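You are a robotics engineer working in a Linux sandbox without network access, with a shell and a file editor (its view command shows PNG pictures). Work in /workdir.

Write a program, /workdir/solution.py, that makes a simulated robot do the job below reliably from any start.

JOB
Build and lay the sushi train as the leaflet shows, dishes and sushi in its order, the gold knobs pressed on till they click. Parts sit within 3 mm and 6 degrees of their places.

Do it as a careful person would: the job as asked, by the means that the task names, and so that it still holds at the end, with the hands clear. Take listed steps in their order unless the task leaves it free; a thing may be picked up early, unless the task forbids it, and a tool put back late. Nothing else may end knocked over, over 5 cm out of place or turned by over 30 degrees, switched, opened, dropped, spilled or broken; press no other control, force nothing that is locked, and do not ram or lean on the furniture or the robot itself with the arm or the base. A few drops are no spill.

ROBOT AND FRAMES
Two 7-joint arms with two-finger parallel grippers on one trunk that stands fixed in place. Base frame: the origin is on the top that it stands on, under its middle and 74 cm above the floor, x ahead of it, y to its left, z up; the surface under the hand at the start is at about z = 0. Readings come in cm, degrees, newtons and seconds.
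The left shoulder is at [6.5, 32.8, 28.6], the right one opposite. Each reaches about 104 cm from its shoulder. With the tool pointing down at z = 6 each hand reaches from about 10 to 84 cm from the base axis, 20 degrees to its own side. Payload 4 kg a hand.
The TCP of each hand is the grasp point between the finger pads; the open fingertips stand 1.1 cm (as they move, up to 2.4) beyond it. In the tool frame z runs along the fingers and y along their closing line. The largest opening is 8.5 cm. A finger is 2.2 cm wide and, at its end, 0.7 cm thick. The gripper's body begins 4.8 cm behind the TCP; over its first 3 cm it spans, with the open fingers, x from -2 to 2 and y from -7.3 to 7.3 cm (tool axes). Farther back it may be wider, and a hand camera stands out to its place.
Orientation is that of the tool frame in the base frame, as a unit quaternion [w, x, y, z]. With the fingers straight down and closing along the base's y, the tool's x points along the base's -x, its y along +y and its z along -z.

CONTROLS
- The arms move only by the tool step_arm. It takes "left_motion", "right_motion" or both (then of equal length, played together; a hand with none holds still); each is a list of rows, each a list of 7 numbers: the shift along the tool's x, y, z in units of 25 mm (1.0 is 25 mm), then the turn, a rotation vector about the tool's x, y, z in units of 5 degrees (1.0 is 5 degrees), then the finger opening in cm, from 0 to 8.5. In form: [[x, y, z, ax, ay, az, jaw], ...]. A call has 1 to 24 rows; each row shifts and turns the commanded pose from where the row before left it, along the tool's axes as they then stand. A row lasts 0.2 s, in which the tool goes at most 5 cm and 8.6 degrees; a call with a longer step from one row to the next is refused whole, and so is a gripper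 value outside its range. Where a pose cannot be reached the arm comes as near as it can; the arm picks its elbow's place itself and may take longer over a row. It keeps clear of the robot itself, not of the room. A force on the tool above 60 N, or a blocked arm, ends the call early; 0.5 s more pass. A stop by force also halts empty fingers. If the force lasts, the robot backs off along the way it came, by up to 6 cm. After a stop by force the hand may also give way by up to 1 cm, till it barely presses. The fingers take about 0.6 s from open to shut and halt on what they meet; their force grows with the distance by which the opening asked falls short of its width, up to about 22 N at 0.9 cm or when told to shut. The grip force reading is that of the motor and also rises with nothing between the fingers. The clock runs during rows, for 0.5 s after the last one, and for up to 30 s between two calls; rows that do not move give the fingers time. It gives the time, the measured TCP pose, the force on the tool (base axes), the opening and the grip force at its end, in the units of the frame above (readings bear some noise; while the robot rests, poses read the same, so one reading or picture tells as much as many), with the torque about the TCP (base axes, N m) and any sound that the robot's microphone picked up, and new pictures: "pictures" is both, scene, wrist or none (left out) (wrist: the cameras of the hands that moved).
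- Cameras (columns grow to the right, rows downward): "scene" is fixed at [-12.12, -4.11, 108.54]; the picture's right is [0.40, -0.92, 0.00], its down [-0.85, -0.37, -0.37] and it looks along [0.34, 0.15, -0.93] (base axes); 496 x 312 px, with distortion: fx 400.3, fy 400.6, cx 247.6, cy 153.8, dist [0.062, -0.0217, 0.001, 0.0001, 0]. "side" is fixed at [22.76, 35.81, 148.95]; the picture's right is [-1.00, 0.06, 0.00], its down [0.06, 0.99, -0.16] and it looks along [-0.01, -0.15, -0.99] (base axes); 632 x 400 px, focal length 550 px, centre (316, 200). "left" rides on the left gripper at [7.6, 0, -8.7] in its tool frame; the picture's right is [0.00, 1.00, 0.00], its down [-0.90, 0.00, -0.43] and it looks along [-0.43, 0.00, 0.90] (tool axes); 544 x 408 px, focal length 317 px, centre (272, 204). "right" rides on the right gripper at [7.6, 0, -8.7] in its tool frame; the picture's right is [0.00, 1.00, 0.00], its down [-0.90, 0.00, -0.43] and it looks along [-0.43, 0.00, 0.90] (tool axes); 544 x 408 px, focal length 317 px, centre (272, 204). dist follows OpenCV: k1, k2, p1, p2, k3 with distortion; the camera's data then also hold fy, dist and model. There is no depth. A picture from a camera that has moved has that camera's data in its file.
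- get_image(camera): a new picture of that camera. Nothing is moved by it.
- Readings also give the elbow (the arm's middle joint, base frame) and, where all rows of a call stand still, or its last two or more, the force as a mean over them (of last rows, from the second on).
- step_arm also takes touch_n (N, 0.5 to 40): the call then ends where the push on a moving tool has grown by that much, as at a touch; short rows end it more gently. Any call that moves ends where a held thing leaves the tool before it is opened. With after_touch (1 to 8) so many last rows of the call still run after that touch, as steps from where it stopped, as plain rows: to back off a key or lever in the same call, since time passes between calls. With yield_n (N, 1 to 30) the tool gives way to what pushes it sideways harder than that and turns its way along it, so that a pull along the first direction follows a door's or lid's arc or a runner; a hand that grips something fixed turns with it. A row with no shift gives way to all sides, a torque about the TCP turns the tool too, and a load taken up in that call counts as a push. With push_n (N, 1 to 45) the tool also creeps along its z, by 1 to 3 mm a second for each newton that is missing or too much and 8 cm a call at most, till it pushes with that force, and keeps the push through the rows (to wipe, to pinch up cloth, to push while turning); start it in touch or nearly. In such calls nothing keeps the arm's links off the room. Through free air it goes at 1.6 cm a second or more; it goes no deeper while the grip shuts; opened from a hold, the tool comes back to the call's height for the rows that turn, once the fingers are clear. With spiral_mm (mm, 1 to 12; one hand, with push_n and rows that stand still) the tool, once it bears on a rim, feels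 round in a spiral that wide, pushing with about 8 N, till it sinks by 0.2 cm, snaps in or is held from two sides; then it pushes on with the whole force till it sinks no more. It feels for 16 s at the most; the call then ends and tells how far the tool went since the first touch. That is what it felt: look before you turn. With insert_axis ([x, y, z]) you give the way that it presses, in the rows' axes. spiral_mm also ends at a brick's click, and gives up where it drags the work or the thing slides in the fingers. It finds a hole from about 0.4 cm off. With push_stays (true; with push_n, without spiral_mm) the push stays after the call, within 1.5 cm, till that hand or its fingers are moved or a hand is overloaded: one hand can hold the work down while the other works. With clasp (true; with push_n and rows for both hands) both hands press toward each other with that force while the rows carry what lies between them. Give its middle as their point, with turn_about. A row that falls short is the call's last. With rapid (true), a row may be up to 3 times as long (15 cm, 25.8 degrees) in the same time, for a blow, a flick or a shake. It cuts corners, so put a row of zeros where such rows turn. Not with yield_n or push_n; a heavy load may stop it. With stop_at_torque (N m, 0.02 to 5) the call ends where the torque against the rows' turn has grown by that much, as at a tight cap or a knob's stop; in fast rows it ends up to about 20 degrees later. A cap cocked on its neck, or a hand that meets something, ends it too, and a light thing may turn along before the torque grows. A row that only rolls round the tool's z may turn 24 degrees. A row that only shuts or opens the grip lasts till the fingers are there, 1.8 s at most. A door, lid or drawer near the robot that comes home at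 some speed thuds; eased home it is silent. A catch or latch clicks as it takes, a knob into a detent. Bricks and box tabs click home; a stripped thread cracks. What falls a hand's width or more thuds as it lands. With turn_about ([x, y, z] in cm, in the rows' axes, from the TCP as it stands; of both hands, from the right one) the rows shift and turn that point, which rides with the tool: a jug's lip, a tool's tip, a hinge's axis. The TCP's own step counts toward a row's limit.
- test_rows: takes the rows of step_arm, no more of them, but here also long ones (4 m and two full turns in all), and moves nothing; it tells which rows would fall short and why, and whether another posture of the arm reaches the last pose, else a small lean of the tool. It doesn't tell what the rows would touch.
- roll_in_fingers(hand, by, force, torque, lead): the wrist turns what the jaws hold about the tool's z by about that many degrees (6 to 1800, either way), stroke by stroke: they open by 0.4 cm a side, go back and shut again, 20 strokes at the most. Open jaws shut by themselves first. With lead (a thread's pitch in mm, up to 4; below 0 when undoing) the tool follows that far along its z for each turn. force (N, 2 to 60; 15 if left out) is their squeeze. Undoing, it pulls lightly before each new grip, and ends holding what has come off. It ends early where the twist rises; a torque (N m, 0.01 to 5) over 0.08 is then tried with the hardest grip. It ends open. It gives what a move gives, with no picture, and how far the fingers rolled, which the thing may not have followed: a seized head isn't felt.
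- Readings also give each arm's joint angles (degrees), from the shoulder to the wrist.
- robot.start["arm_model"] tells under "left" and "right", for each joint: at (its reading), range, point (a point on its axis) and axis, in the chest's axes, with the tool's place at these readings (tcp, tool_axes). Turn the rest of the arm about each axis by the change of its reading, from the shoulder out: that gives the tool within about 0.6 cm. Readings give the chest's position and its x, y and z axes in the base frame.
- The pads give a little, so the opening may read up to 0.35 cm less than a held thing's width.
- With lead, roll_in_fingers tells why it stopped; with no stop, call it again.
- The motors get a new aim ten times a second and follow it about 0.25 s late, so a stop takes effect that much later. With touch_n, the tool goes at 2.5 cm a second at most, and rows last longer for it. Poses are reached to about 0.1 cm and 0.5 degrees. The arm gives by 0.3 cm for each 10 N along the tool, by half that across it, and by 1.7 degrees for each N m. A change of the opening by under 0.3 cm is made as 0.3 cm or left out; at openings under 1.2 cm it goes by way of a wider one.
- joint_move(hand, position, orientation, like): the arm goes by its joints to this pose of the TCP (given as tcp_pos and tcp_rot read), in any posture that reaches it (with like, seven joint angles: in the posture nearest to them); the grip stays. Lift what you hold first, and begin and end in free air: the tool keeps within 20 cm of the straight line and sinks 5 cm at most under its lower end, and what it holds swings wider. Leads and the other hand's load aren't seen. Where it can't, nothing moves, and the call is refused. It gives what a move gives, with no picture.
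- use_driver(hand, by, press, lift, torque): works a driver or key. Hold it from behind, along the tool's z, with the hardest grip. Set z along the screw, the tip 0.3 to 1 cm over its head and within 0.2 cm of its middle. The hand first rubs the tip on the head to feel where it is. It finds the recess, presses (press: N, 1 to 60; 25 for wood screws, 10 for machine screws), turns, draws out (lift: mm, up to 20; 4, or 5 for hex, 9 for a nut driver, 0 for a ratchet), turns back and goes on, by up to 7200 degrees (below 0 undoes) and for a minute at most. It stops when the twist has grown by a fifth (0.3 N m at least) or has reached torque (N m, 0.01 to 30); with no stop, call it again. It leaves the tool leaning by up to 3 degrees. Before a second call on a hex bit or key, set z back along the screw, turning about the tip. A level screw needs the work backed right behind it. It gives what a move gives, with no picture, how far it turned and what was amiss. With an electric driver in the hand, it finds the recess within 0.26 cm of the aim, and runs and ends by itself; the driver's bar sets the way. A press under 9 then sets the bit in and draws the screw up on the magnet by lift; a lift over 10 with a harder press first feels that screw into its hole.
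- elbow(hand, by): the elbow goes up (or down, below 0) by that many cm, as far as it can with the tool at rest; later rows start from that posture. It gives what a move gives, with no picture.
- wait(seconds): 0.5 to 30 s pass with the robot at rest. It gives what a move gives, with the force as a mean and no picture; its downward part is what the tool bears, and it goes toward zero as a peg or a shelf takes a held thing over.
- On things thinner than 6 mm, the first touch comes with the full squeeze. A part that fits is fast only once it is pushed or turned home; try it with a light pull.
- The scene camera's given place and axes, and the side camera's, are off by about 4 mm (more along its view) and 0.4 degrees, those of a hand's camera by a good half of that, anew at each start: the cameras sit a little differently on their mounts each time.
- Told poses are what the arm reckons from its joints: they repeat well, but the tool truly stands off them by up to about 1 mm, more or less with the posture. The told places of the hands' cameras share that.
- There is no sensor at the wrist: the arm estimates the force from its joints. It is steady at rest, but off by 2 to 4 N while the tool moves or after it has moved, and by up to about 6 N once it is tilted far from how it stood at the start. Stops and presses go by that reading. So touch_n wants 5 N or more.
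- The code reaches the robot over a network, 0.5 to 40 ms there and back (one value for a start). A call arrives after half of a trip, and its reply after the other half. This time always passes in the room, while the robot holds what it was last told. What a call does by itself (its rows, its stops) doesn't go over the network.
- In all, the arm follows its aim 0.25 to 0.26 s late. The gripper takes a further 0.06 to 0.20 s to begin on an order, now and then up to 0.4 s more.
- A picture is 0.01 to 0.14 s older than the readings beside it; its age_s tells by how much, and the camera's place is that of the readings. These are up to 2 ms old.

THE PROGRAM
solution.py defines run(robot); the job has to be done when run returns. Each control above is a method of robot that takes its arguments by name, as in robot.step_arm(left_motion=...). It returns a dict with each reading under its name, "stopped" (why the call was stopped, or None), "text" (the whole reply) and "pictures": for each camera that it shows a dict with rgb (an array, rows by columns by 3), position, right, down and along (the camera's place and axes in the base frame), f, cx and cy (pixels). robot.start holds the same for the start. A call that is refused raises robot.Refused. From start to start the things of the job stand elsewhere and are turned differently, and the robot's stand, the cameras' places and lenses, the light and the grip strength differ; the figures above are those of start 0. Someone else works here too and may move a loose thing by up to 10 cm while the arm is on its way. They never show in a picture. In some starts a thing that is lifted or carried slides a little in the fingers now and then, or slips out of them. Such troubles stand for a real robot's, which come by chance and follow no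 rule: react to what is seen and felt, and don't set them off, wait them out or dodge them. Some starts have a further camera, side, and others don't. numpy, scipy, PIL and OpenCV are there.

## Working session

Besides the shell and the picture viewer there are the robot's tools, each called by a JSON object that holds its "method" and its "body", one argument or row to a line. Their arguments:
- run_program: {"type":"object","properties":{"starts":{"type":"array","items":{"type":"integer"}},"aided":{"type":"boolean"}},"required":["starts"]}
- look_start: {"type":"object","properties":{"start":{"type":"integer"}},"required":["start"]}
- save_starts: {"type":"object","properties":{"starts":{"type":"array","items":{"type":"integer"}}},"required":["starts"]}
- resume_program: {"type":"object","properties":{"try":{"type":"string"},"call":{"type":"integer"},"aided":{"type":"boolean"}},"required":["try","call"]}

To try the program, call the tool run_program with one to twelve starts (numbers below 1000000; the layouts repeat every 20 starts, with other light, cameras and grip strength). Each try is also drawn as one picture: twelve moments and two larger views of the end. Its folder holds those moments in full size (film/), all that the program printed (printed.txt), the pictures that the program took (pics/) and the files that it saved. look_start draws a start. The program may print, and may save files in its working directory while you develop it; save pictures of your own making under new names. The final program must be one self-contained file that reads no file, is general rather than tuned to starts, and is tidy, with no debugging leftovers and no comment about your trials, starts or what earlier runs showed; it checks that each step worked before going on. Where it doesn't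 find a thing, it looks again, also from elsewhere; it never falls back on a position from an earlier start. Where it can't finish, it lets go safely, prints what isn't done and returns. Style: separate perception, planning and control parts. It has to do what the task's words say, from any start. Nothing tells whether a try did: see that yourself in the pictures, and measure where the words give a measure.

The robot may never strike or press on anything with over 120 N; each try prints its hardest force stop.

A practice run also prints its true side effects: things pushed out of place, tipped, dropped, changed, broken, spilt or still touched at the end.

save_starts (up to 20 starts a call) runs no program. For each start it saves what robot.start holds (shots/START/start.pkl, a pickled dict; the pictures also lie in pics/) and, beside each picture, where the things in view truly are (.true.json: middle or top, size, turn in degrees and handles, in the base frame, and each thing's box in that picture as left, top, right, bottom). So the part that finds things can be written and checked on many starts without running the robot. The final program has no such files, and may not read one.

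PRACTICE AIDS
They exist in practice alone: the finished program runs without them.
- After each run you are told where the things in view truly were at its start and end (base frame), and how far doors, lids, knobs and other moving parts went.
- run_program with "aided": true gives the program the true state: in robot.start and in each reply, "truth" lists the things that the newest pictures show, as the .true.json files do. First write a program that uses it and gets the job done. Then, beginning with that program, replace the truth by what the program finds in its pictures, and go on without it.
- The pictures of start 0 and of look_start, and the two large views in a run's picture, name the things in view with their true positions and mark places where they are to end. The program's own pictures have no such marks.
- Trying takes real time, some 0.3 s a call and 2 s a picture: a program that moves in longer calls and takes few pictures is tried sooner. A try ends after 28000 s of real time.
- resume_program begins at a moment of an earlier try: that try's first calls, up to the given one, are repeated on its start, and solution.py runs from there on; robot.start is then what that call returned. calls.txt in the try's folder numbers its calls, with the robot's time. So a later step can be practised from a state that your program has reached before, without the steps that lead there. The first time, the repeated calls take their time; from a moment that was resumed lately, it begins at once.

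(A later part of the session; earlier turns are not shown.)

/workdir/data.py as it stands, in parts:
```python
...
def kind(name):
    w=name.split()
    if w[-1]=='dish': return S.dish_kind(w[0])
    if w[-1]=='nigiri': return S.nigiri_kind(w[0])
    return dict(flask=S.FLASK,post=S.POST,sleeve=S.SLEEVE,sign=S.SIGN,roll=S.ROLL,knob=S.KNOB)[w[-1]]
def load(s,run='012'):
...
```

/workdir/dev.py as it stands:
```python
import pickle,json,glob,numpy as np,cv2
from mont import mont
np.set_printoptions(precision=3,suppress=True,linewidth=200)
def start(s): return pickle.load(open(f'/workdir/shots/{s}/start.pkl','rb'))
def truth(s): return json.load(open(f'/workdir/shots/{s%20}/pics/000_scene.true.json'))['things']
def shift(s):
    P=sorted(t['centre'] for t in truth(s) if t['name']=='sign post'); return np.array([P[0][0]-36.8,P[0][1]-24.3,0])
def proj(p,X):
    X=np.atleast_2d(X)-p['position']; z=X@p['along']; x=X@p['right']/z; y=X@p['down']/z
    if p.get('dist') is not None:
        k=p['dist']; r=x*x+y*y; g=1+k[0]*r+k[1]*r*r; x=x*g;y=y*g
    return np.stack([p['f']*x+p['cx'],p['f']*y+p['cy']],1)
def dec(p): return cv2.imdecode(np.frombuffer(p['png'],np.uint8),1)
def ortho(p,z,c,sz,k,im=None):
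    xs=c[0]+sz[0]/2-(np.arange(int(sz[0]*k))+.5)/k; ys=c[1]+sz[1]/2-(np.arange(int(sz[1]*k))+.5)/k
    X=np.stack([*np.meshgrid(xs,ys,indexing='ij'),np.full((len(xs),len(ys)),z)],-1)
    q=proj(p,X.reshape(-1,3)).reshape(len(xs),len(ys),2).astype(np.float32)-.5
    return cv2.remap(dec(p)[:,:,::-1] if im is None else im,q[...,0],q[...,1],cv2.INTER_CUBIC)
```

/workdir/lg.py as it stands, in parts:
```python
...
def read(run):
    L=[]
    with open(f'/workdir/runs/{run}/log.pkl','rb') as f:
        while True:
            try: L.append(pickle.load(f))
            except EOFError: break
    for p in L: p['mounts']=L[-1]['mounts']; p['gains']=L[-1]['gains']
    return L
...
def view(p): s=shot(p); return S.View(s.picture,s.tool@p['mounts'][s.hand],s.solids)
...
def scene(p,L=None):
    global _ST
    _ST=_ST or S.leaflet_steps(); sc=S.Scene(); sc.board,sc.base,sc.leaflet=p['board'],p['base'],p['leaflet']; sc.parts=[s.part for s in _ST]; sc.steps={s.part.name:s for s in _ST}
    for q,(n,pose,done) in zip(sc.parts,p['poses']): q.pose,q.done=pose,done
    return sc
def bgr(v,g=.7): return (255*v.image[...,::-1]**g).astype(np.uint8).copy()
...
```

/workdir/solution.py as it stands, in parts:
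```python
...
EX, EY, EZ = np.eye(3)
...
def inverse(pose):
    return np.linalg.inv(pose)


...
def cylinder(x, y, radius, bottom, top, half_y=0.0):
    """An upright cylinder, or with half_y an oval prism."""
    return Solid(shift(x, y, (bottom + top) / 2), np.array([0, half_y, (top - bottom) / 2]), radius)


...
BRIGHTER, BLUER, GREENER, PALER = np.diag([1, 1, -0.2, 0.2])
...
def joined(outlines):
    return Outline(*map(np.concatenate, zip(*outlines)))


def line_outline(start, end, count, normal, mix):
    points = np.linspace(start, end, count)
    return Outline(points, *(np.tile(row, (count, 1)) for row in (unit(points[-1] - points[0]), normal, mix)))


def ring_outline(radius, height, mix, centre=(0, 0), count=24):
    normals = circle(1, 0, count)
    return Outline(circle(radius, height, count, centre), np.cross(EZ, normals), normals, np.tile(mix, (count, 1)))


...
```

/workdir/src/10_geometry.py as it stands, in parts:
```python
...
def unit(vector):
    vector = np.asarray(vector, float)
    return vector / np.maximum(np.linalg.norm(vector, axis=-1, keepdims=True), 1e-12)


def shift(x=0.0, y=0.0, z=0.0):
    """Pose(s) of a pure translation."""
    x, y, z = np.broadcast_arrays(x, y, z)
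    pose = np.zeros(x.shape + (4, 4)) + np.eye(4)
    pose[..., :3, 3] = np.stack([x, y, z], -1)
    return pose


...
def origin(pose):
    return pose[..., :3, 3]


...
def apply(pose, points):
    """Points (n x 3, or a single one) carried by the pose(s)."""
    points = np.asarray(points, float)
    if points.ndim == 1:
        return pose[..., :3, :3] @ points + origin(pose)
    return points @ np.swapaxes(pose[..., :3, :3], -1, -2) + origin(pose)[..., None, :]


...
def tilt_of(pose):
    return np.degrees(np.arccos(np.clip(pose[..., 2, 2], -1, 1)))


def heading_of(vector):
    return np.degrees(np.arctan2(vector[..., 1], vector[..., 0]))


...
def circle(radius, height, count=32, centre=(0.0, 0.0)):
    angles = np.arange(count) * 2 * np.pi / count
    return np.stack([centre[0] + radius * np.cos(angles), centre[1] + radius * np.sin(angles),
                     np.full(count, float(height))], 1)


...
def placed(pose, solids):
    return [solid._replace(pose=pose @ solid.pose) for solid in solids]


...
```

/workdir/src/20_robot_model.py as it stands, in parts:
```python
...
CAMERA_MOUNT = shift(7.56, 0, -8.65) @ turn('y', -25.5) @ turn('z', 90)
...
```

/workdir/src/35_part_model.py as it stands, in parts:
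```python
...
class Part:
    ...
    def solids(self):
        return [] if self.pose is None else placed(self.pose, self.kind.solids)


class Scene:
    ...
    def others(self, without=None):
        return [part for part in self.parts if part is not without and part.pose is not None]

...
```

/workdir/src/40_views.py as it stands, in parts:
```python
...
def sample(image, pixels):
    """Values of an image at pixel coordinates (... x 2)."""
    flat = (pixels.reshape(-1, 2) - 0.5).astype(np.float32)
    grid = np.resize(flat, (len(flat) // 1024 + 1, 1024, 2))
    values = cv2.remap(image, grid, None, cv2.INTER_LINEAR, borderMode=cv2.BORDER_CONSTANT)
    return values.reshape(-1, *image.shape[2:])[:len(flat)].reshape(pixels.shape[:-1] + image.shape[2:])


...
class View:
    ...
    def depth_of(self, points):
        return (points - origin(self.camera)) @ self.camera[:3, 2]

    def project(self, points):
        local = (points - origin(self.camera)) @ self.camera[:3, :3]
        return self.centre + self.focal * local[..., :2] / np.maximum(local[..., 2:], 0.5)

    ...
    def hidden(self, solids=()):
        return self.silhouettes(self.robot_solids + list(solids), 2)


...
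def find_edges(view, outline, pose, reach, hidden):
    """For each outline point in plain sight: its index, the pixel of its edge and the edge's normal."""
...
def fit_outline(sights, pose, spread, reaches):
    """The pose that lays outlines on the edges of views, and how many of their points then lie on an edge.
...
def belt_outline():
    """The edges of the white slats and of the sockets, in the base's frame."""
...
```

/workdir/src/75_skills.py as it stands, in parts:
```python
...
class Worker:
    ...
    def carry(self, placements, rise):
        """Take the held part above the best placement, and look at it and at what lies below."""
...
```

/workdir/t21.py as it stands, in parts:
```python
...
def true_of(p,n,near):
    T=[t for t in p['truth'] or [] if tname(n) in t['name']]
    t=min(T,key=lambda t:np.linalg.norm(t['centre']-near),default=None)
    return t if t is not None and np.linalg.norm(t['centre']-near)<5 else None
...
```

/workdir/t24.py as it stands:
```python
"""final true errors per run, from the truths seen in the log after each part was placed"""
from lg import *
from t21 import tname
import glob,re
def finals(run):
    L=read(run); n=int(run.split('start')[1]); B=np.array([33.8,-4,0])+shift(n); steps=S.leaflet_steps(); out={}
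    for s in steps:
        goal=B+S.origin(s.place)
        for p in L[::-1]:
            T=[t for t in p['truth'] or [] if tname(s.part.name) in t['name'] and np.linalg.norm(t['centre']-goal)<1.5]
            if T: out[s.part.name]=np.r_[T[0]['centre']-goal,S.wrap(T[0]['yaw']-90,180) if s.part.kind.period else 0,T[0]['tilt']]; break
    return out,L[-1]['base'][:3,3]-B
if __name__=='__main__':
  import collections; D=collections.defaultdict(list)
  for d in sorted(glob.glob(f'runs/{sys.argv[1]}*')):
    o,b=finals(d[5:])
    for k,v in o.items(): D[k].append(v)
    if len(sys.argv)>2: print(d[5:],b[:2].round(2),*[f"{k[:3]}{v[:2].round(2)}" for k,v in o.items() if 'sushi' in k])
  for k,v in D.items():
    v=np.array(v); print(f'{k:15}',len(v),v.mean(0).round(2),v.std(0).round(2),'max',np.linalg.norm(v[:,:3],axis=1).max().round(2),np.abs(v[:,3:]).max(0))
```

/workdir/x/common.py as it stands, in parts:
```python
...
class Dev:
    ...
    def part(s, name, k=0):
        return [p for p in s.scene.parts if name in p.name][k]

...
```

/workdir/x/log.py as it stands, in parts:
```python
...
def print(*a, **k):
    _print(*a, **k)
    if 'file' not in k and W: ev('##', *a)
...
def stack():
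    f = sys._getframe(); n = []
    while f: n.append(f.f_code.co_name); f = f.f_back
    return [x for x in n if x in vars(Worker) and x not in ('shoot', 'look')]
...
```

```bash
cd /workdir && export OMP_NUM_THREADS=1 OPENBLAS_NUM_THREADS=1 && cat > t28.py <<'E'
"""collect carry views of dishes/sushi with truth -> carry.pkl"""
from lg import *
from t21 import true_of
from t24 import finals
import glob
D=[]
for d in sorted(glob.glob('runs/014*')):
    run=d[5:]; L=read(run); n=int(run.split('start')[1]); B=np.array([33.8,-4,0])+shift(n); fin,_=finals(run)
    for k,p in enumerate(L[:-2]):
        if p['tag'][:2]==['carry','fit'] and L[k+1]['tag'][0]=='check_place' and p['step'] in fin:
            pose=p['tool']@p['held'][2]; t=true_of(p,p['step'],S.origin(pose))
            D.append(dict(run=run,k=k,p=p,q=L[k+1],B=B,held=None if t is None else np.array(t['centre']),final=fin[p['step']],fin=fin))
pickle.dump(D,open('carry.pkl','wb')); print(len(D))
E
python3 t28.py; cat > t29.py <<'E'
from lg import *
D=pickle.load(open('carry.pkl','rb'))
def prep(d):
    p=d['p']; sc=scene(p); s=sc.steps[p['step']]; pose=p['tool']@p['held'][2]; v=view(p)
    hid=v.hidden(S.placed(pose,s.part.kind.solids)+[x for q in sc.others() for x in q.solids()])
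    return p,sc,s,pose,v,hid
if __name__=='__main__':
  V={'now':([.3,.3,0,0,0,1.],(4,3,2,2)),'z':([.3,.3,.1,0,0,1.],(4,3,2,2)),'6':([.3,.3,.1,.3,.3,1.],(4,3,2,2)),'6free':([.3,.3,.5,1,1,1.],(4,3,2,2)),'6long':([.3,.3,.1,.3,.3,1.],(6,4,4,3,3,2,2))}
  R={k:[] for k in V}
  for d in D:
    if d['held'] is None or not('dish' in d['p']['step'] or 'sushi' in d['p']['step']): continue
    p,sc,s,pose,v,hid=prep(d); A=p['tool'][:3,:2]; hold=(d['held']-S.origin(pose))@A
    for k,(sp,re) in V.items():
        b,c=S.fit_outline([(v,S.belt_outline(),hid)],sc.base,sp,re)
        e=S.origin(b@s.place)-(d['B']+S.origin(s.place)); R[k].append(np.r_[e@A,e[2],e@A+hold,c,S.heading_of(b[:3,0]),S.tilt_of(b)])
  for k,r in R.items(): r=np.array(r); print(k,len(r),r.mean(0).round(2),r.std(0).round(3),np.abs(r).max(0).round(2))
  print(np.array(R['6']).round(2)[:40])
E
python3 t29.py
```

```text
125
now 68 [ 0.04  0.05  0.    0.04  0.05 74.96 -0.54  0.  ] [ 0.081  0.089  0.     0.081  0.072 26.951  0.313  0.   ] [  0.24   0.27   0.     0.22   0.26 165.     1.3    0.  ]
z 68 [ 0.03  0.05 -0.    0.04  0.05 85.37 -0.49  0.  ] [ 0.066  0.087  0.088  0.086  0.072 29.488  0.293  0.   ] [  0.21   0.23   0.21   0.29   0.2  172.     1.     0.  ]
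6 68 [ 0.03  0.05 -0.01  0.03  0.04 90.37 -0.47  0.48] [ 0.072  0.094  0.094  0.083  0.081 29.918  0.33   0.273] [  0.2    0.25   0.26   0.29   0.23 186.     1.06   1.29]
6free 68 [ 0.02  0.04 -0.01  0.03  0.04 91.4  -0.47  0.83] [ 0.079  0.099  0.107  0.09   0.085 30.018  0.343  0.615] [  0.2    0.25   0.27   0.29   0.23 193.     1.07   3.23]
6long 68 [ 0.03  0.05 -0.01  0.03  0.04 91.01 -0.48  0.48] [ 0.073  0.097  0.096  0.083  0.082 29.311  0.32   0.273] [  0.19   0.24   0.26   0.28   0.24 189.     1.01   1.31]
[[ -0.     0.08  -0.14  -0.     0.02 141.    -0.55   0.19]
 [ -0.01   0.13   0.02  -0.03   0.13  59.    -0.69   0.68]
 [  0.02   0.08   0.03   0.04   0.1   86.    -0.22   0.63]
 [  0.08   0.05   0.03   0.09   0.02  61.    -0.16   0.74]
 [  0.11   0.17   0.13   0.11   0.15 119.    -0.38   0.46]
 [  0.06   0.06  -0.14   0.07   0.11  64.    -0.99   0.16]
 [ -0.01   0.13  -0.02  -0.03   0.1   59.    -0.95   0.88]
 [  0.03   0.11  -0.01  -0.05   0.12  96.    -0.49   0.66]
 [  0.08   0.06   0.04   0.1    0.08  72.    -0.11   0.42]
 [ -0.12  -0.09  -0.08  -0.15  -0.03  64.    -0.61   0.47]
 [  0.01   0.12   0.03  -0.03   0.12  60.    -0.82   0.82]
 [ -0.01  -0.01   0.05   0.04   0.06 114.    -0.3    0.23]
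 [  0.08  -0.05   0.08   0.1    0.04  69.    -0.46   0.52]
 [  0.07   0.16  -0.01   0.05   0.12  95.    -0.84   0.29]
 [  0.01  -0.12  -0.05  -0.08  -0.08 123.    -0.85   0.82]
 [  0.02  -0.09  -0.18   0.07  -0.03  68.    -0.12   0.87]
 [  0.02   0.02   0.03   0.03  -0.05 126.    -0.54   0.84]
 [ -0.05   0.04   0.08  -0.04  -0.03  67.    -0.23   0.22]
 [ -0.06   0.06  -0.17   0.04   0.08 117.    -0.38   0.19]
 [  0.03   0.06  -0.11   0.02   0.12 123.    -0.55   0.19]
 [ -0.03  -0.    -0.01  -0.    -0.    85.    -0.35   0.74]
 [  0.07  -0.03  -0.07  -0.05   0.01  52.     0.05   0.58]
 [  0.1    0.23   0.05  -0.05   0.23 120.    -0.12   0.58]
 [ -0.02   0.08  -0.22   0.02   0.02  69.    -0.76   0.39]
 [  0.01  -0.03  -0.26  -0.06  -0.04  71.     0.1    1.29]
 [  0.01   0.02  -0.11  -0.02  -0.01 109.     0.14   0.7 ]
 [ -0.06  -0.04   0.08  -0.03  -0.03  63.    -0.25   0.12]
 [ -0.1    0.11  -0.05  -0.05   0.1  157.    -0.52   0.65]
 [  0.06   0.12   0.03  -0.01   0.15  64.    -0.87   0.34]
 [  0.05  -0.06   0.15   0.11  -0.02  86.    -0.67   0.42]
 [  0.11   0.02   0.17   0.29  -0.05  74.    -0.61   0.31]
 [  0.04   0.12   0.03   0.17   0.09 134.    -0.47   0.65]
 [ -0.     0.13  -0.03   0.03   0.14  85.    -0.95   0.13]
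 [ -0.03   0.16   0.11   0.05   0.14  80.    -1.     0.4 ]
 [ -0.03   0.11   0.09   0.01   0.08 119.    -0.46   0.31]
 [  0.13   0.01   0.05   0.16   0.03  72.     0.22   0.36]
 [  0.11   0.06  -0.06   0.01   0.02 109.    -0.41   0.29]
 [  0.01   0.14   0.02   0.05   0.12  61.    -0.73   0.7 ]
 [  0.08  -0.15   0.13   0.04  -0.15  91.    -0.73   0.28]
 [  0.14   0.01   0.06   0.1   -0.01  59.    -0.04   0.4 ]]
```

```bash
cd /workdir && export OMP_NUM_THREADS=1 OPENBLAS_NUM_THREADS=1 && python3 t24.py 014; cat > t30.py <<'E'
from t29 import *
E=[d for d in D if d['held'] is not None and('dish' in d['p']['step'] or 'sushi' in d['p']['step'])]
I=[]
for i in map(int,sys.argv[1:]):
    d=E[i]; p,sc,s,pose,v,hid=prep(d); o=S.belt_outline()
    b,c=S.fit_outline([(v,o,hid)],sc.base,[.3,.3,.1,.3,.3,1.],(4,3,2,2)); k=3
    im=cv2.resize(bgr(v,.8),None,fx=k,fy=k,interpolation=cv2.INTER_CUBIC)
    idx,px,ac=S.find_edges(v,o,b,2,hid); m=v.project(S.apply(b,o.points))
    for q in m: cv2.circle(im,tuple(np.int32((q*k-.5)*8)),10,(255,0,255),-1,cv2.LINE_AA,3)
    for q in px: cv2.circle(im,tuple(np.int32((q*k-.5)*8)),10,(0,255,0),-1,cv2.LINE_AA,3)
    print(d['run'],d['k'],p['step'],p['hand'],c,len(idx)); I.append(im)
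cv2.imwrite('v/m.png',np.vstack(I))
E
python3 t30.py 1
```

```text
soy flask       9 [-0.07 -0.02  0.    0.    0.  ] [0.05 0.06 0.   0.   0.  ] max 0.14 [0. 0.]
left post       9 [-0.01  0.   -0.    0.    0.  ] [0.03 0.   0.   0.   0.  ] max 0.1 [0. 0.]
right post      9 [-0.01 -0.01 -0.    0.    0.22] [0.03 0.03 0.   0.   0.63] max 0.14 [0. 2.]
left sleeve     9 [ 0.   -0.02  0.    0.    0.  ] [0.05 0.04 0.   0.   0.  ] max 0.1 [0. 0.]
right sleeve    9 [-0.01 -0.01  0.    0.    0.  ] [0.03 0.03 0.   0.   0.  ] max 0.1 [0. 0.]
sign            8 [-0.01 -0.01  0.    0.    0.  ] [0.03 0.06 0.   0.   0.  ] max 0.1 [0. 0.]
left knob       2 [ 0.  0. -0.  0.  0.] [0. 0. 0. 0. 0.] max 0.0 [0. 0.]
right knob      2 [0.   0.   0.05 0.   0.  ] [0.   0.   0.05 0.   0.  ] max 0.1 [0. 0.]
red dish        8 [0.03 0.06 0.03 0.   0.  ] [0.04 0.05 0.   0.   0.  ] max 0.1 [0. 0.]
blue dish       8 [0.   0.04 0.03 0.   0.  ] [0.09 0.05 0.   0.   0.  ] max 0.2 [0. 0.]
white dish      8 [-0.04  0.09  0.03  0.    0.  ] [0.07 0.03 0.   0.   0.  ] max 0.14 [0. 0.]
green dish      8 [-0.04  0.08  0.03  0.    0.  ] [0.05 0.04 0.   0.   0.  ] max 0.14 [0. 0.]
black dish      8 [-0.05 -0.1   0.04  0.    1.12] [0.07 0.05 0.03 0.   2.98] max 0.31 [0. 9.]
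egg sushi       8 [ 0.06 -0.02  0.   -0.5   0.  ] [0.09 0.16 0.   0.5  0.  ] max 0.32 [1. 0.]
carrot sushi    8 [ 0.01  0.13  0.   -0.5   0.  ] [0.09 0.1  0.   0.5  0.  ] max 0.22 [1. 0.]
roll sushi      6 [-0.02  0.07  0.05  0.    0.  ] [0.07 0.05 0.   0.   0.  ] max 0.15 [0. 0.]
beetroot sushi  6 [-0.07  0.03  0.   -0.17  0.  ] [0.09 0.07 0.   0.69 0.  ] max 0.22 [1. 0.]
cucumber sushi  6 [-0.1  -0.1   0.   -0.67  0.  ] [0.06 0.08 0.   0.47 0.  ] max 0.28 [1. 0.]
014_start20 69 blue dish right 59 88
```

View /workdir/v/m.png

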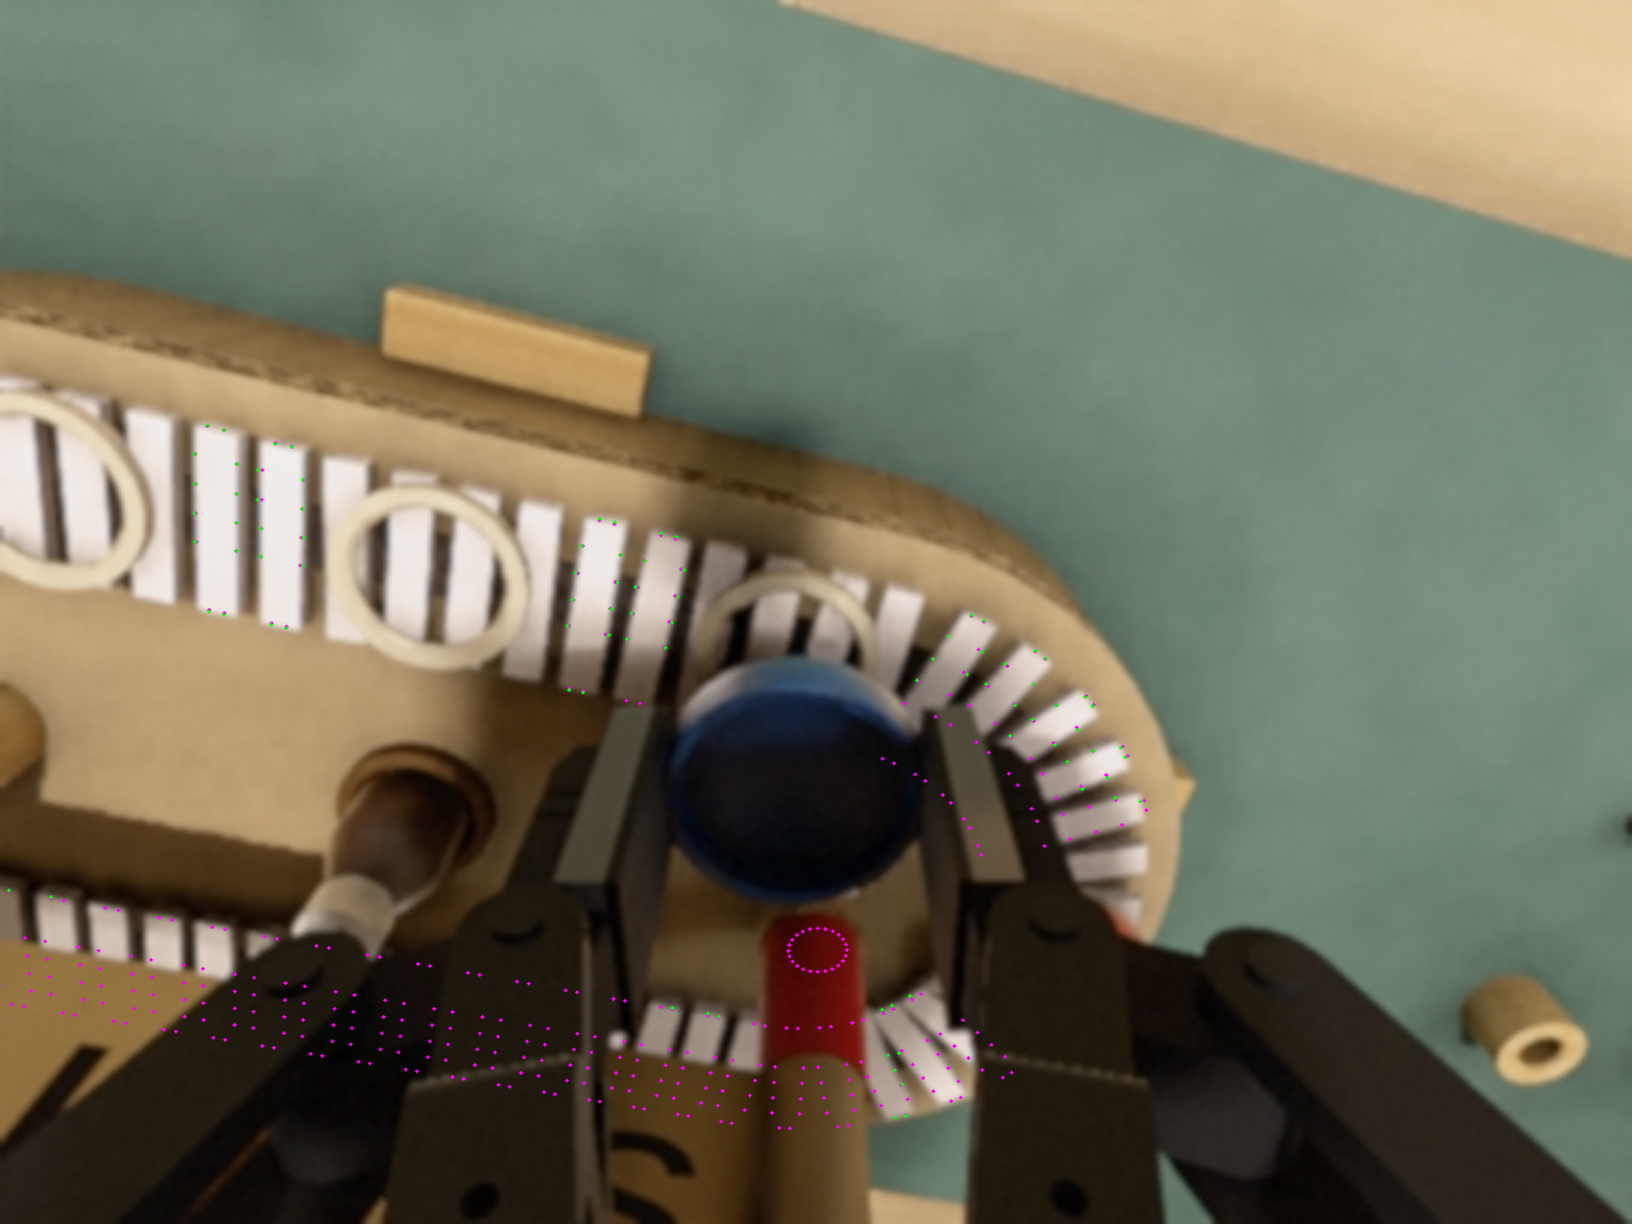

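```bash
cd /workdir && export OMP_NUM_THREADS=1 OPENBLAS_NUM_THREADS=1 && cat > t31.py <<'E'
"""mean ortho image of the base, from told poses + true base"""
from lg import *
import glob
k=40; xs=8-(np.arange(16*k)+.5)/k; ys=15.5-(np.arange(31*k)+.5)/k
out=[]
for z in (6.22,6.5):
  X=np.stack([*np.meshgrid(xs,ys,indexing='ij'),np.full((len(xs),len(ys)),z)],-1); acc=np.zeros(X.shape); w=np.zeros(X.shape[:2])+1e-6
  for d in sorted(glob.glob('runs/014*'))[:8]:
    run=d[5:]; L=read(run); n=int(run.split('start')[1]); B=np.array([33.8,-4,0])+shift(n)
    for p in L:
        if p['step'] not in('soy flask','left post','right post','left sleeve','right sleeve',None) or p['base'] is None or p['tag'][0] not in ('carry','check_place','survey'): continue
        v=view(p); sc=scene(p); sol=[x for q in sc.others() for x in q.solids()]
        if p['held']: sol+=S.placed(p['tool']@p['held'][2],sc.steps[p['held'][0]].part.kind.solids)
        hid=v.hidden(sol); b,c=S.fit_outline([(v,S.belt_outline(),hid)],S.shift(*B),[.3,.3,.1,.3,.3,1.],(4,3,2,2))
        if c<150: continue
        P=S.apply(b,X.reshape(-1,3)); q=v.project(P); ray=S.unit(P-S.origin(v.camera))
        ww=(S.sample((~hid).astype(np.float32),q)>.99)*(ray[:,2]**12)/v.depth_of(P)**3
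        acc+=(S.sample(v.image,q)*ww[:,None]).reshape(X.shape); w+=ww.reshape(w.shape)
  im=(255*np.clip(acc/w[...,None],0,1)[...,::-1]).astype(np.uint8).copy()
  if z==6.22:
    for q in S.belt_outline().points: cv2.circle(im,(int(((15.5-q[1])*k-.5)*8),int(((8-q[0])*k-.5)*8)),8,(255,0,255),-1,cv2.LINE_AA,3)
  else:
    for q in S.SEATS:
      for r in (1.25,1.6): cv2.circle(im,(int(((15.5-q[1])*k-.5)*8),int(((8-q[0])*k-.5)*8)),int(r*k*8),(255,0,255),1,cv2.LINE_AA,3)
  out.append(im)
cv2.imwrite('v/m.png',np.vstack(out))
E
time python3 t31.py
```

```text
real	0m48.442s
user	0m42.791s
sys	0m1.167s
```

View /workdir/v/m.png

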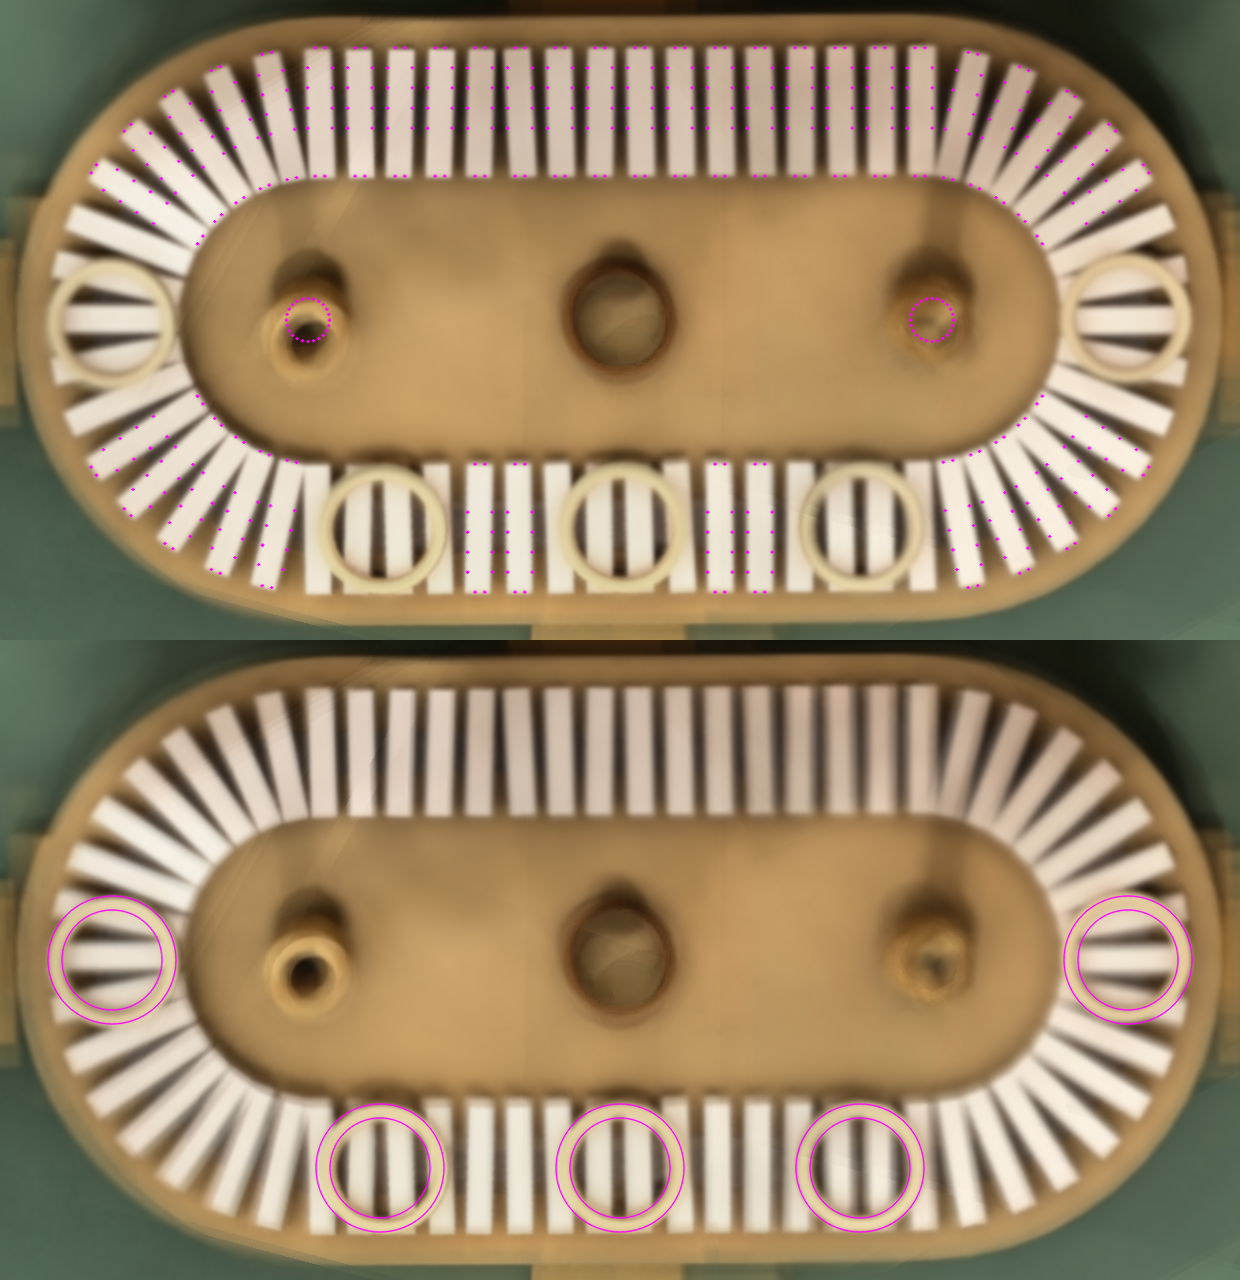

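```bash
cd /workdir && export OMP_NUM_THREADS=1 OPENBLAS_NUM_THREADS=1 && cat > t32.py <<'E'
from lg import *
import glob
R=[]
for d in sorted(glob.glob('runs/014*')):
    run=d[5:]; L=read(run); n=int(run.split('start')[1]); B=np.array([33.8,-4,0])+shift(n); Y=[]
    for p in L:
        if p['tag'][0]!='survey' or p['step']: continue
        v=view(p); b,c=S.fit_outline([(v,S.belt_outline(),v.hidden())],S.shift(*B),[.3,.3,.1,.3,.3,1.],(4,3,2,2))
        if c>150: Y.append(S.heading_of(b[:3,0]))
    p=L[-1]; m=[np.r_[S.origin(p['mounts'][h])-S.origin(S.CAMERA_MOUNT),np.degrees(S.Rotation.from_matrix(p['mounts'][h][:3,:3]@S.CAMERA_MOUNT[:3,:3].T).as_rotvec())] for h in S.HANDS]
    R+=m
    print(run,'board',(S.origin(p['board'])-B)[:2],round(S.heading_of(p['board'][:3,0]),2),'base',np.round(Y,2))
R=np.array(R); print(R.mean(0),R.std(0))
E
time python3 t32.py; cat src/20_robot_model.py | sed -n 1,75p
```

```text
014_start20 board [ 0.113 -0.119] 0.06 base [-0.92 -0.59]
014_start21 board [ 0.088 -0.137] -0.16 base [-0.73 -0.28]
014_start22 board [ 0.07  -0.056] 0.14 base [-0.66 -0.43]
014_start24 board [0.094 0.062] 0.07 base [-0.62 -0.22 -0.38]
014_start26 board [ 0.023 -0.152] -0.09 base [-0.57 -0.85 -0.42]
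014_start27 board [ 0.071 -0.096] 0.03 base [-0.97 -0.54]
014_start29 board [-0.002 -0.019] 0.03 base [-0.83 -0.2  -0.36]
014_start31 board [0.065 0.002] 0.01 base [-0.89 -0.39]
014_start32 board [ 0.069 -0.034] -0.02 base [-0.46 -0.15 -0.17]
014_start37 board [ 0.186 -0.097] -0.02 base [-0.81 -0.44 -0.33]
014_start38 board [0.089 0.029] 0.07 base [-0.76 -0.39]
014_start39 board [ 0.117 -0.14 ] -0.13 base [-0.93 -0.53]
[-0.038  0.059  0.059 -0.052  0.087  0.038] [0.189 0.134 0.334 0.109 0.136 0.093]
# ======================================================================================
# Models: the robot
# ======================================================================================

HANDS = ('left', 'right')
SIDE = {'left': 1, 'right': -1}
UPPER_ARM, FOREARM, WRIST_TO_TCP, LIMB_RADIUS = 42.08, 31.43, 30.95, 5.0
JOINT_LOW = np.array([-170, -120, -170, 12, -168, -112, -167])
JOINT_HIGH = np.array([170, 120, 170, 142.5, 168, 112, 167])
DOWN = turn('y', 180)
OPEN = 8.5
PAD_HALF_WIDTH, PAD_LENGTH, PAD_THICKNESS, PAD_CORNER = 1.09, 3.73, 0.65, 0.48
CAMERA_MOUNT = shift(7.56, 0, -8.65) @ turn('y', -25.5) @ turn('z', 90)
TRUNK = [cylinder(0, 0, 6.0, 0, 11), box(shift(-2.5, 0, 10), 10.5, 3.4, 2.5),
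         box(shift(-13, 0, 60) @ turn('y', -15), 3.5, 3.5, 52)]
MOUNTS = [cylinder(6, 33, 6.0, 0, 33), cylinder(6, -33, 6.0, 0, 33)]


def other(hand):
    return HANDS[1 - HANDS.index(hand)]


def shoulder(hand):
    return np.array([6.0, 33.0 * SIDE[hand], 28.59])


def fingertip(opening):
    """How far the fingertips stand beyond the TCP."""
    return np.sqrt(5.75 ** 2 - (opening / 2 - 0.55) ** 2) - 3.3


@lru_cache(maxsize=None)
def finger_spheres(opening):
    """Rows of x, y, z and radius that cover the fingers and their links, in the tool frame."""
    tip, inner = fingertip(opening), opening / 2
    rows = [(x, inner + y, tip, 0.0) for x in (-1.1, 0, 1.1) for y in (0, 0.7)]
    rows += [(x, inner + 0.35, tip - z, 0.36) for x in (-0.75, 0, 0.75) for z in (0.37, 1.0, 1.7, 2.4, 3.2)]
    rows += [(0, inner + 0.7, tip - z, 0.65) for z in (1.7, 2.6, 3.5)]
    rows += [(x, inner + y, tip - z, 0.8) for x in (-1.15, 0, 1.15) for y, z in ((0.8, 4.45), (2.5, 5.1))]
    knuckle = np.array([5.5 + 0.085 * opening, -6.35 - 0.28 * opening])
    rows += [(x, y, z, 1.1) for x in (-0.9, 0.9) for y, z in (knuckle, (knuckle + [inner + 2.5, tip - 5.1]) / 2)]
    rows += [(x, (inner + 2.6) / 2, (tip - 12.2) / 2, 0.7) for x in (-1.3, 0, 1.3)]
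    rows = np.array(rows)
    return np.vstack([rows, rows * [1, -1, 1, 1]])


def finger_solids(opening):
    """Boxes round the pads and the links behind them, as far as the hand's camera sees those."""
    tip, inner = fingertip(opening), opening / 2
    return [box(shift(0, s * (inner + y), tip - z), *half) for s in (-1, 1) for y, z, half in (
        (0.35, 1.87, (1.1, 0.36, 1.87)), (0.9, 2.6, (0.75, 0.4, 1.5)), (2.0, 5.3, (1.9, 2.3, 1.6)))]


HAND_BODY = np.array(
    [(x, y, -8.3, 2.0) for x in (-1.3, 1.3) for y in (-2.3, 0, 2.3)]
    + [(0, 0, -11.5, 4.0)] + [(0, 0, z, 4.7) for z in (-16, -20, -24, -28, -31)]
    + [(8.1 + x, y, -9.8 + x * 0.48, 1.55) for x in (-0.9, 0.9) for y in (-1, 1)]
    + [(5.8, 0, -12.2, 1.6)] + [(6, y, -18, 2.6) for y in (-2.3, 0, 2.3)])


def hand_spheres(opening):
    return np.vstack([finger_spheres(round(float(opening), 1)), HAND_BODY])


def forward_kinematics(hand, joints):
    """Elbow, wrist and tool pose for joint angles (... x 7)."""
    q = np.moveaxis(np.asarray(joints, float), -1, 0)
    s = SIDE[hand]
    elbow = shift(*shoulder(hand)) @ turn('z', -s * q[0]) @ turn('y', q[1]) @ shift(z=UPPER_ARM)
    wrist = elbow @ turn('z', s * q[2]) @ turn('y', q[3]) @ shift(z=FOREARM)
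    tool = wrist @ turn('z', s * q[4]) @ turn('y', q[5]) @ turn('z', s * q[6] + 180) @ shift(z=WRIST_TO_TCP)
    return origin(elbow), origin(wrist), tool


def zyz_angles(rotation, sign):
real	0m4.421s
user	0m3.575s
sys	0m0.342s
```

```bash
cd /workdir && export OMP_NUM_THREADS=1 OPENBLAS_NUM_THREADS=1 && cat > t33.py <<'E'
"""bundle adjustment of the belt: per element dx, dy, rot; per view 6 dof"""
from lg import *
import glob, scipy.sparse as sp, scipy.sparse.linalg as sl
from solution import EX,EY,EZ,line_outline,ring_outline,BRIGHTER,BLUER,joined,circle,Outline
Z=S.BELT_TOP
sl_=[(np.array([s*5.2,k-7.5,Z]),s*EX) for s in(-1,1) for k in range(16)]+[(np.array([0,np.sign(w[1])*7.5,Z])+5.2*w,w) for w in circle(1,0,32) if abs(w[1])>.1]
EL=[];N=[]
for m,w in sl_:
    sd=np.cross(EZ,w); ls=[]
    for s in(-1,1):
        f,e=m+.31*s*sd,m+1.6*s*w
        ls+=[line_outline(f-(1.3 if abs(w[1])<.1 else .4)*w,f+1.3*w,7,s*sd,BRIGHTER),line_outline(e-.15*sd,e+.15*sd,3,s*w,BLUER)]
    EL.append((m,joined(ls))); N.append('slat')
for c in S.SEATS: EL.append((np.r_[c,6.5],joined([ring_outline(1.6,6.5,-BLUER*0+S.PALER*-1,c,48),ring_outline(1.25,6.5,S.PALER,c,48)]))); N.append('seat')
for y in(-7.8,7.8): EL.append((np.array([0,y,7.5]),ring_outline(.54,7.5,-BRIGHTER,(0,y)))); N.append('socket')
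O=joined([o for _,o in EL]); ID=np.concatenate([np.full(len(o.points),i) for i,(_,o) in enumerate(EL)]); C=np.array([m for m,_ in EL])
rings=[S.cylinder(x,y,1.68,6.2,6.5) for x,y in S.SEATS]
def covered(eye):
    P=O.points; t=(6.5-P[:,2:])/(eye[2]-P[:,2:]); Q=P+(eye-P)*t
    r0=np.linalg.norm(P[:,None,:2]-S.SEATS,axis=-1); r1=np.linalg.norm(Q[:,None,:2]-S.SEATS,axis=-1)
    slat=np.array(N)[ID]=='slat'
    return slat&((np.minimum(r0,r1)<1.8)&(np.maximum(r0,r1)>1.05)).any(1)
if __name__=='__main__':
  V=[]
  for d in sorted(glob.glob('runs/014*')):
    run=d[5:]; L=read(run); n=int(run.split('start')[1]); B=np.array([33.8,-4,0])+shift(n)
    for p in L:
        if p['base'] is None or p['tag'][0] not in ('carry','check_place') : continue
        v=view(p); sc=scene(p); sol=[x for q in sc.others() for x in q.solids()]
        if p['held']: sol+=S.placed(p['tool']@p['held'][2],sc.steps[p['held'][0]].part.kind.solids)
        hid=v.hidden(sol); b,c=S.fit_outline([(v,S.belt_outline(),hid)],S.shift(*B),[.3,.3,.1,.3,.3,1.],(4,3,2,2))
        if c<50: continue
        idx,px,ac=S.find_edges(v,O,b,3,hid); ok=~covered(S.apply(S.inverse(b),S.origin(v.camera)))[idx]
        V.append(dict(run=run,hand=p['hand'],cam=S.shift(*-B)@v.camera,f=v.focal,c=v.centre,idx=idx[ok],px=px[ok],ac=ac[ok],b=S.shift(*-B)@b))
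  pickle.dump(V,open('belt.pkl','wb')); print(len(V),sum(len(v['idx']) for v in V))
E
time python3 t33.py; cat > t34.py <<'E'
from t33 import *
V=pickle.load(open('belt.pkl','rb')); nE=len(EL); NA=np.array(N)
# unknowns: views 6 each, elements (dx,dy,rot,dz,grow), visible-side term
rows=[];rhs=[];nV=len(V); nX=6*nV+5*nE+2; J=[];meta=[]
for i,v in enumerate(V):
    T=S.inverse(v['cam']); P=O.points[v['idx']]; e=ID[v['idx']]; n=O.normals[v['idx']]
    def m(Q): l=S.apply(T,Q); return ((v['c']+v['f']*l[:,:2]/l[:,2:]-v['px'])*v['ac']).sum(1)
    m0=m(P); g=np.stack([(m(P+1e-3*a)-m0)*1e3 for a in np.eye(3)],1); A=np.zeros((len(P),nX),np.float32); r=np.arange(len(P)); piv=S.origin(v['cam'])*[1,1,0]+[0,0,6.2]
    A[:,6*i:6*i+3]=g; A[:,6*i+3:6*i+6]=np.radians(np.cross(P-piv,g)); o=6*nV+5*e
    A[r,o]=g[:,0];A[r,o+1]=g[:,1];A[r,o+2]=np.radians(np.cross(P-C[e],g)[:,2]);A[r,o+3]=g[:,2];A[r,o+4]=(g*n).sum(1)*(np.abs((n*S.unit(O.points[v['idx']]-C[e])).sum(1))<.9)*(NA[e]=='slat')+(g*n).sum(1)*(NA[e]!='slat')
    near=((S.origin(v['cam'])-P)*n).sum(1)>0; A[:,-1]=-g[:,2]*near*(NA[e]=='slat'); A[:,-2]=(g*n).sum(1)*(O.mixes[v['idx'],1]>.5)*(NA[e]=='slat')
    J.append(sp.csr_matrix(A)); rhs.append(m0); meta.append(np.c_[np.full(len(P),i),e,near])
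J=sp.vstack(J); rhs=np.concatenate(rhs); meta=np.vstack(meta)
pri=np.r_[np.tile([.1,.1,.1,.3,.3,.25],nV),np.tile([.15,.15,3,.1,.05],nE),.1,.3]; x=np.zeros(nX)
for it,s in enumerate((3,2,1,.6,.4,.3,.3,.3)):
    r=rhs+J@x; w=1/(1+(r/s)**2)/.6**2
    x=sl.spsolve((J.T@sp.diags(w)@J+sp.diags(pri**-2)).tocsc(),-J.T@(w*rhs))
r=rhs+J@x; print('mad',np.median(np.abs(r)),'inl',(np.abs(r)<.7).mean(),'ends,side',x[-2:])
E=x[6*nV:-2].reshape(-1,5); print('views',x[:6*nV].reshape(-1,6).mean(0),x[:6*nV].reshape(-1,6).std(0))
for i in range(nE): print(N[i],C[i][:2].round(1),E[i].round(2),(meta[:,1]==i).sum(),round(np.median(np.abs(r[meta[:,1]==i])),2)) if i%1==0 else 0
pickle.dump(E,open('beltE.pkl','wb'))
E
python3 t34.py
```

```text
287 161439
mad 0.23400420628368823 inl 0.8797006919022046 ends,side [0.012 0.037]
views [ 0.     0.     0.004  0.014  0.014 -0.005] [0.058 0.076 0.034 0.127 0.122 0.105]
slat [-5.2 -7.5] [0.02 0.02 1.85 0.02 0.  ] 1287 0.18
slat [-5.2 -6.5] [-0.02  0.04 -0.2   0.05  0.02] 910 0.23
slat [-5.2 -5.5] [-0.05  0.04  0.86  0.03  0.02] 821 0.25
slat [-5.2 -4.5] [ 0.02  0.07 -0.88  0.03 -0.  ] 1689 0.21
slat [-5.2 -3.5] [ 0.02  0.06 -0.33  0.03  0.02] 3465 0.23
slat [-5.2 -2.5] [0.02 0.06 0.28 0.03 0.02] 3204 0.22
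slat [-5.2 -1.5] [ 0.02  0.05  2.56  0.02 -0.  ] 1442 0.21
slat [-5.2 -0.5] [0.02 0.08 1.12 0.04 0.02] 891 0.23
slat [-5.2  0.5] [-0.    0.08  0.23  0.03  0.02] 913 0.24
slat [-5.2  1.5] [0.03 0.11 1.5  0.03 0.  ] 1735 0.21
slat [-5.2  2.5] [0.03 0.1  0.23 0.02 0.02] 3521 0.22
slat [-5.2  3.5] [ 0.03  0.1  -1.68  0.03  0.02] 3694 0.22
slat [-5.2  4.5] [ 0.03  0.09  1.13  0.02 -0.  ] 1675 0.21
slat [-5.2  5.5] [-0.03  0.12  1.26  0.04  0.02] 823 0.22
slat [-5.2  6.5] [ 0.02  0.12 -1.98  0.03  0.02] 807 0.2
slat [-5.2  7.5] [ 0.03  0.15 -0.75  0.02 -0.01] 1325 0.22
slat [ 5.2 -7.5] [-0.03 -0.13 -1.29  0.04  0.02] 2639 0.23
slat [ 5.2 -6.5] [-0.02 -0.13 -0.69  0.04  0.02] 2676 0.21
slat [ 5.2 -5.5] [-0.02 -0.12  0.1   0.04  0.02] 2727 0.22
slat [ 5.2 -4.5] [-0.02 -0.11 -1.    0.04  0.02] 2715 0.21
slat [ 5.2 -3.5] [-0.02 -0.1   0.96  0.04  0.02] 2711 0.21
slat [ 5.2 -2.5] [-0.02 -0.1   0.14  0.03  0.03] 2648 0.21
slat [ 5.2 -1.5] [-0.02 -0.09  0.32  0.03  0.03] 2761 0.21
slat [ 5.2 -0.5] [-0.02 -0.08  0.39  0.03  0.03] 2880 0.21
slat [5.2 0.5] [-0.02 -0.08 -1.2   0.03  0.03] 2960 0.21
slat [5.2 1.5] [-0.02 -0.07  0.91  0.03  0.03] 2970 0.2
slat [5.2 2.5] [-0.02 -0.06  2.27  0.03  0.02] 2961 0.21
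slat [5.2 3.5] [-0.02 -0.06 -1.82  0.03  0.02] 3004 0.21
slat [5.2 4.5] [-0.02 -0.05 -1.99  0.03  0.02] 2972 0.21
slat [5.2 5.5] [-0.02 -0.04 -1.67  0.03  0.02] 2857 0.21
slat [5.2 6.5] [-0.02 -0.03  0.99  0.03  0.02] 2771 0.21
slat [5.2 7.5] [-0.02 -0.03  1.87  0.03  0.02] 2740 0.22
slat [5.1 8.5] [-0.02 -0.05  0.6   0.04  0.02] 2806 0.21
slat [4.8 9.5] [-0.01 -0.06  1.16  0.04  0.02] 2782 0.2
slat [ 4.3 10.4] [ 0.   -0.07  0.89  0.04  0.03] 2615 0.19
slat [ 3.7 11.2] [ 0.02 -0.08 -0.58  0.03  0.03] 2606 0.18
slat [ 2.9 11.8] [ 0.03 -0.08 -0.16  0.03  0.03] 2458 0.19
slat [ 2.  12.3] [ 0.06 -0.08  1.16  0.03  0.03] 1677 0.19
slat [ 1.  12.6] [ 0.06 -0.06 -2.74  0.02  0.02] 632 0.18
slat [ 0.  12.7] [ 0.09 -0.01 -0.4   0.03  0.03] 633 0.23
slat [-1.  12.6] [ 0.12 -0.03  0.06  0.03  0.01] 478 0.17
slat [-2.  12.3] [ 0.1  -0.02  0.32  0.03  0.02] 1546 0.18
slat [-2.9 11.8] [ 0.11  0.01 -1.14  0.02  0.02] 2493 0.18
slat [-3.7 11.2] [ 0.11  0.04 -3.03  0.03  0.02] 2945 0.18
slat [-4.3 10.4] [ 0.1   0.06 -2.04  0.03  0.02] 3099 0.19
slat [-4.8  9.5] [0.08 0.09 0.69 0.03 0.02] 3246 0.19
slat [-5.1  8.5] [ 0.06  0.11 -2.68  0.03  0.02] 2860 0.2
slat [-5.1 -8.5] [ 0.02  0.04 -1.19  0.03  0.02] 2804 0.2
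slat [-4.8 -9.5] [ 0.02  0.06 -0.07  0.03  0.02] 2912 0.18
slat [ -4.3 -10.4] [ 0.    0.07 -2.03  0.04  0.02] 2600 0.19
slat [ -3.7 -11.2] [-0.01  0.08  1.33  0.04  0.02] 2317 0.19
slat [ -2.9 -11.8] [-0.03  0.08  1.52  0.04  0.03] 1893 0.19
slat [ -2.  -12.3] [-0.06  0.08  0.03  0.04  0.03] 1348 0.19
slat [ -1.  -12.6] [-0.05  0.06 -0.67  0.04  0.02] 580 0.16
slat [ -0.  -12.7] [-0.08  0.01  0.31  0.04  0.03] 696 0.23
slat [  1.  -12.6] [-0.11  0.03 -0.75  0.05  0.01] 687 0.21
slat [  2.  -12.3] [-0.1   0.01 -0.45  0.04  0.02] 1554 0.2
slat [  2.9 -11.8] [-0.11 -0.01 -0.57  0.04  0.03] 2165 0.19
slat [  3.7 -11.2] [-0.11 -0.04 -2.06  0.04  0.02] 2205 0.2
slat [  4.3 -10.4] [-0.1  -0.07 -2.23  0.04  0.02] 2159 0.2
slat [ 4.8 -9.5] [-0.08 -0.09  0.12  0.04  0.02] 2308 0.21
slat [ 5.1 -8.5] [-0.06 -0.11 -2.58  0.04  0.02] 2502 0.22
seat [ 0.  12.7] [ 0.03 -0.06 -1.88 -0.17 -0.02] 3173 0.65
seat [-5.2  6. ] [ 0.05 -0.01 -3.04 -0.16 -0.02] 5744 0.8
seat [-5.2  0. ] [ 0.03  0.02 -4.46 -0.17 -0.03] 6397 0.88
seat [-5.2 -6. ] [ 0.02  0.05 -3.33 -0.16 -0.03] 6171 0.92
seat [  0.  -12.7] [-0.    0.05 -2.55 -0.15 -0.03] 3932 0.66
socket [ 0.  -7.8] [-0.02  0.03  0.   -0.07 -0.04] 619 0.24
socket [0.  7.8] [-0.01 -0.03 -0.31 -0.07 -0.04] 603 0.26
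real	0m16.496s
user	0m13.221s
sys	0m0.486s
```

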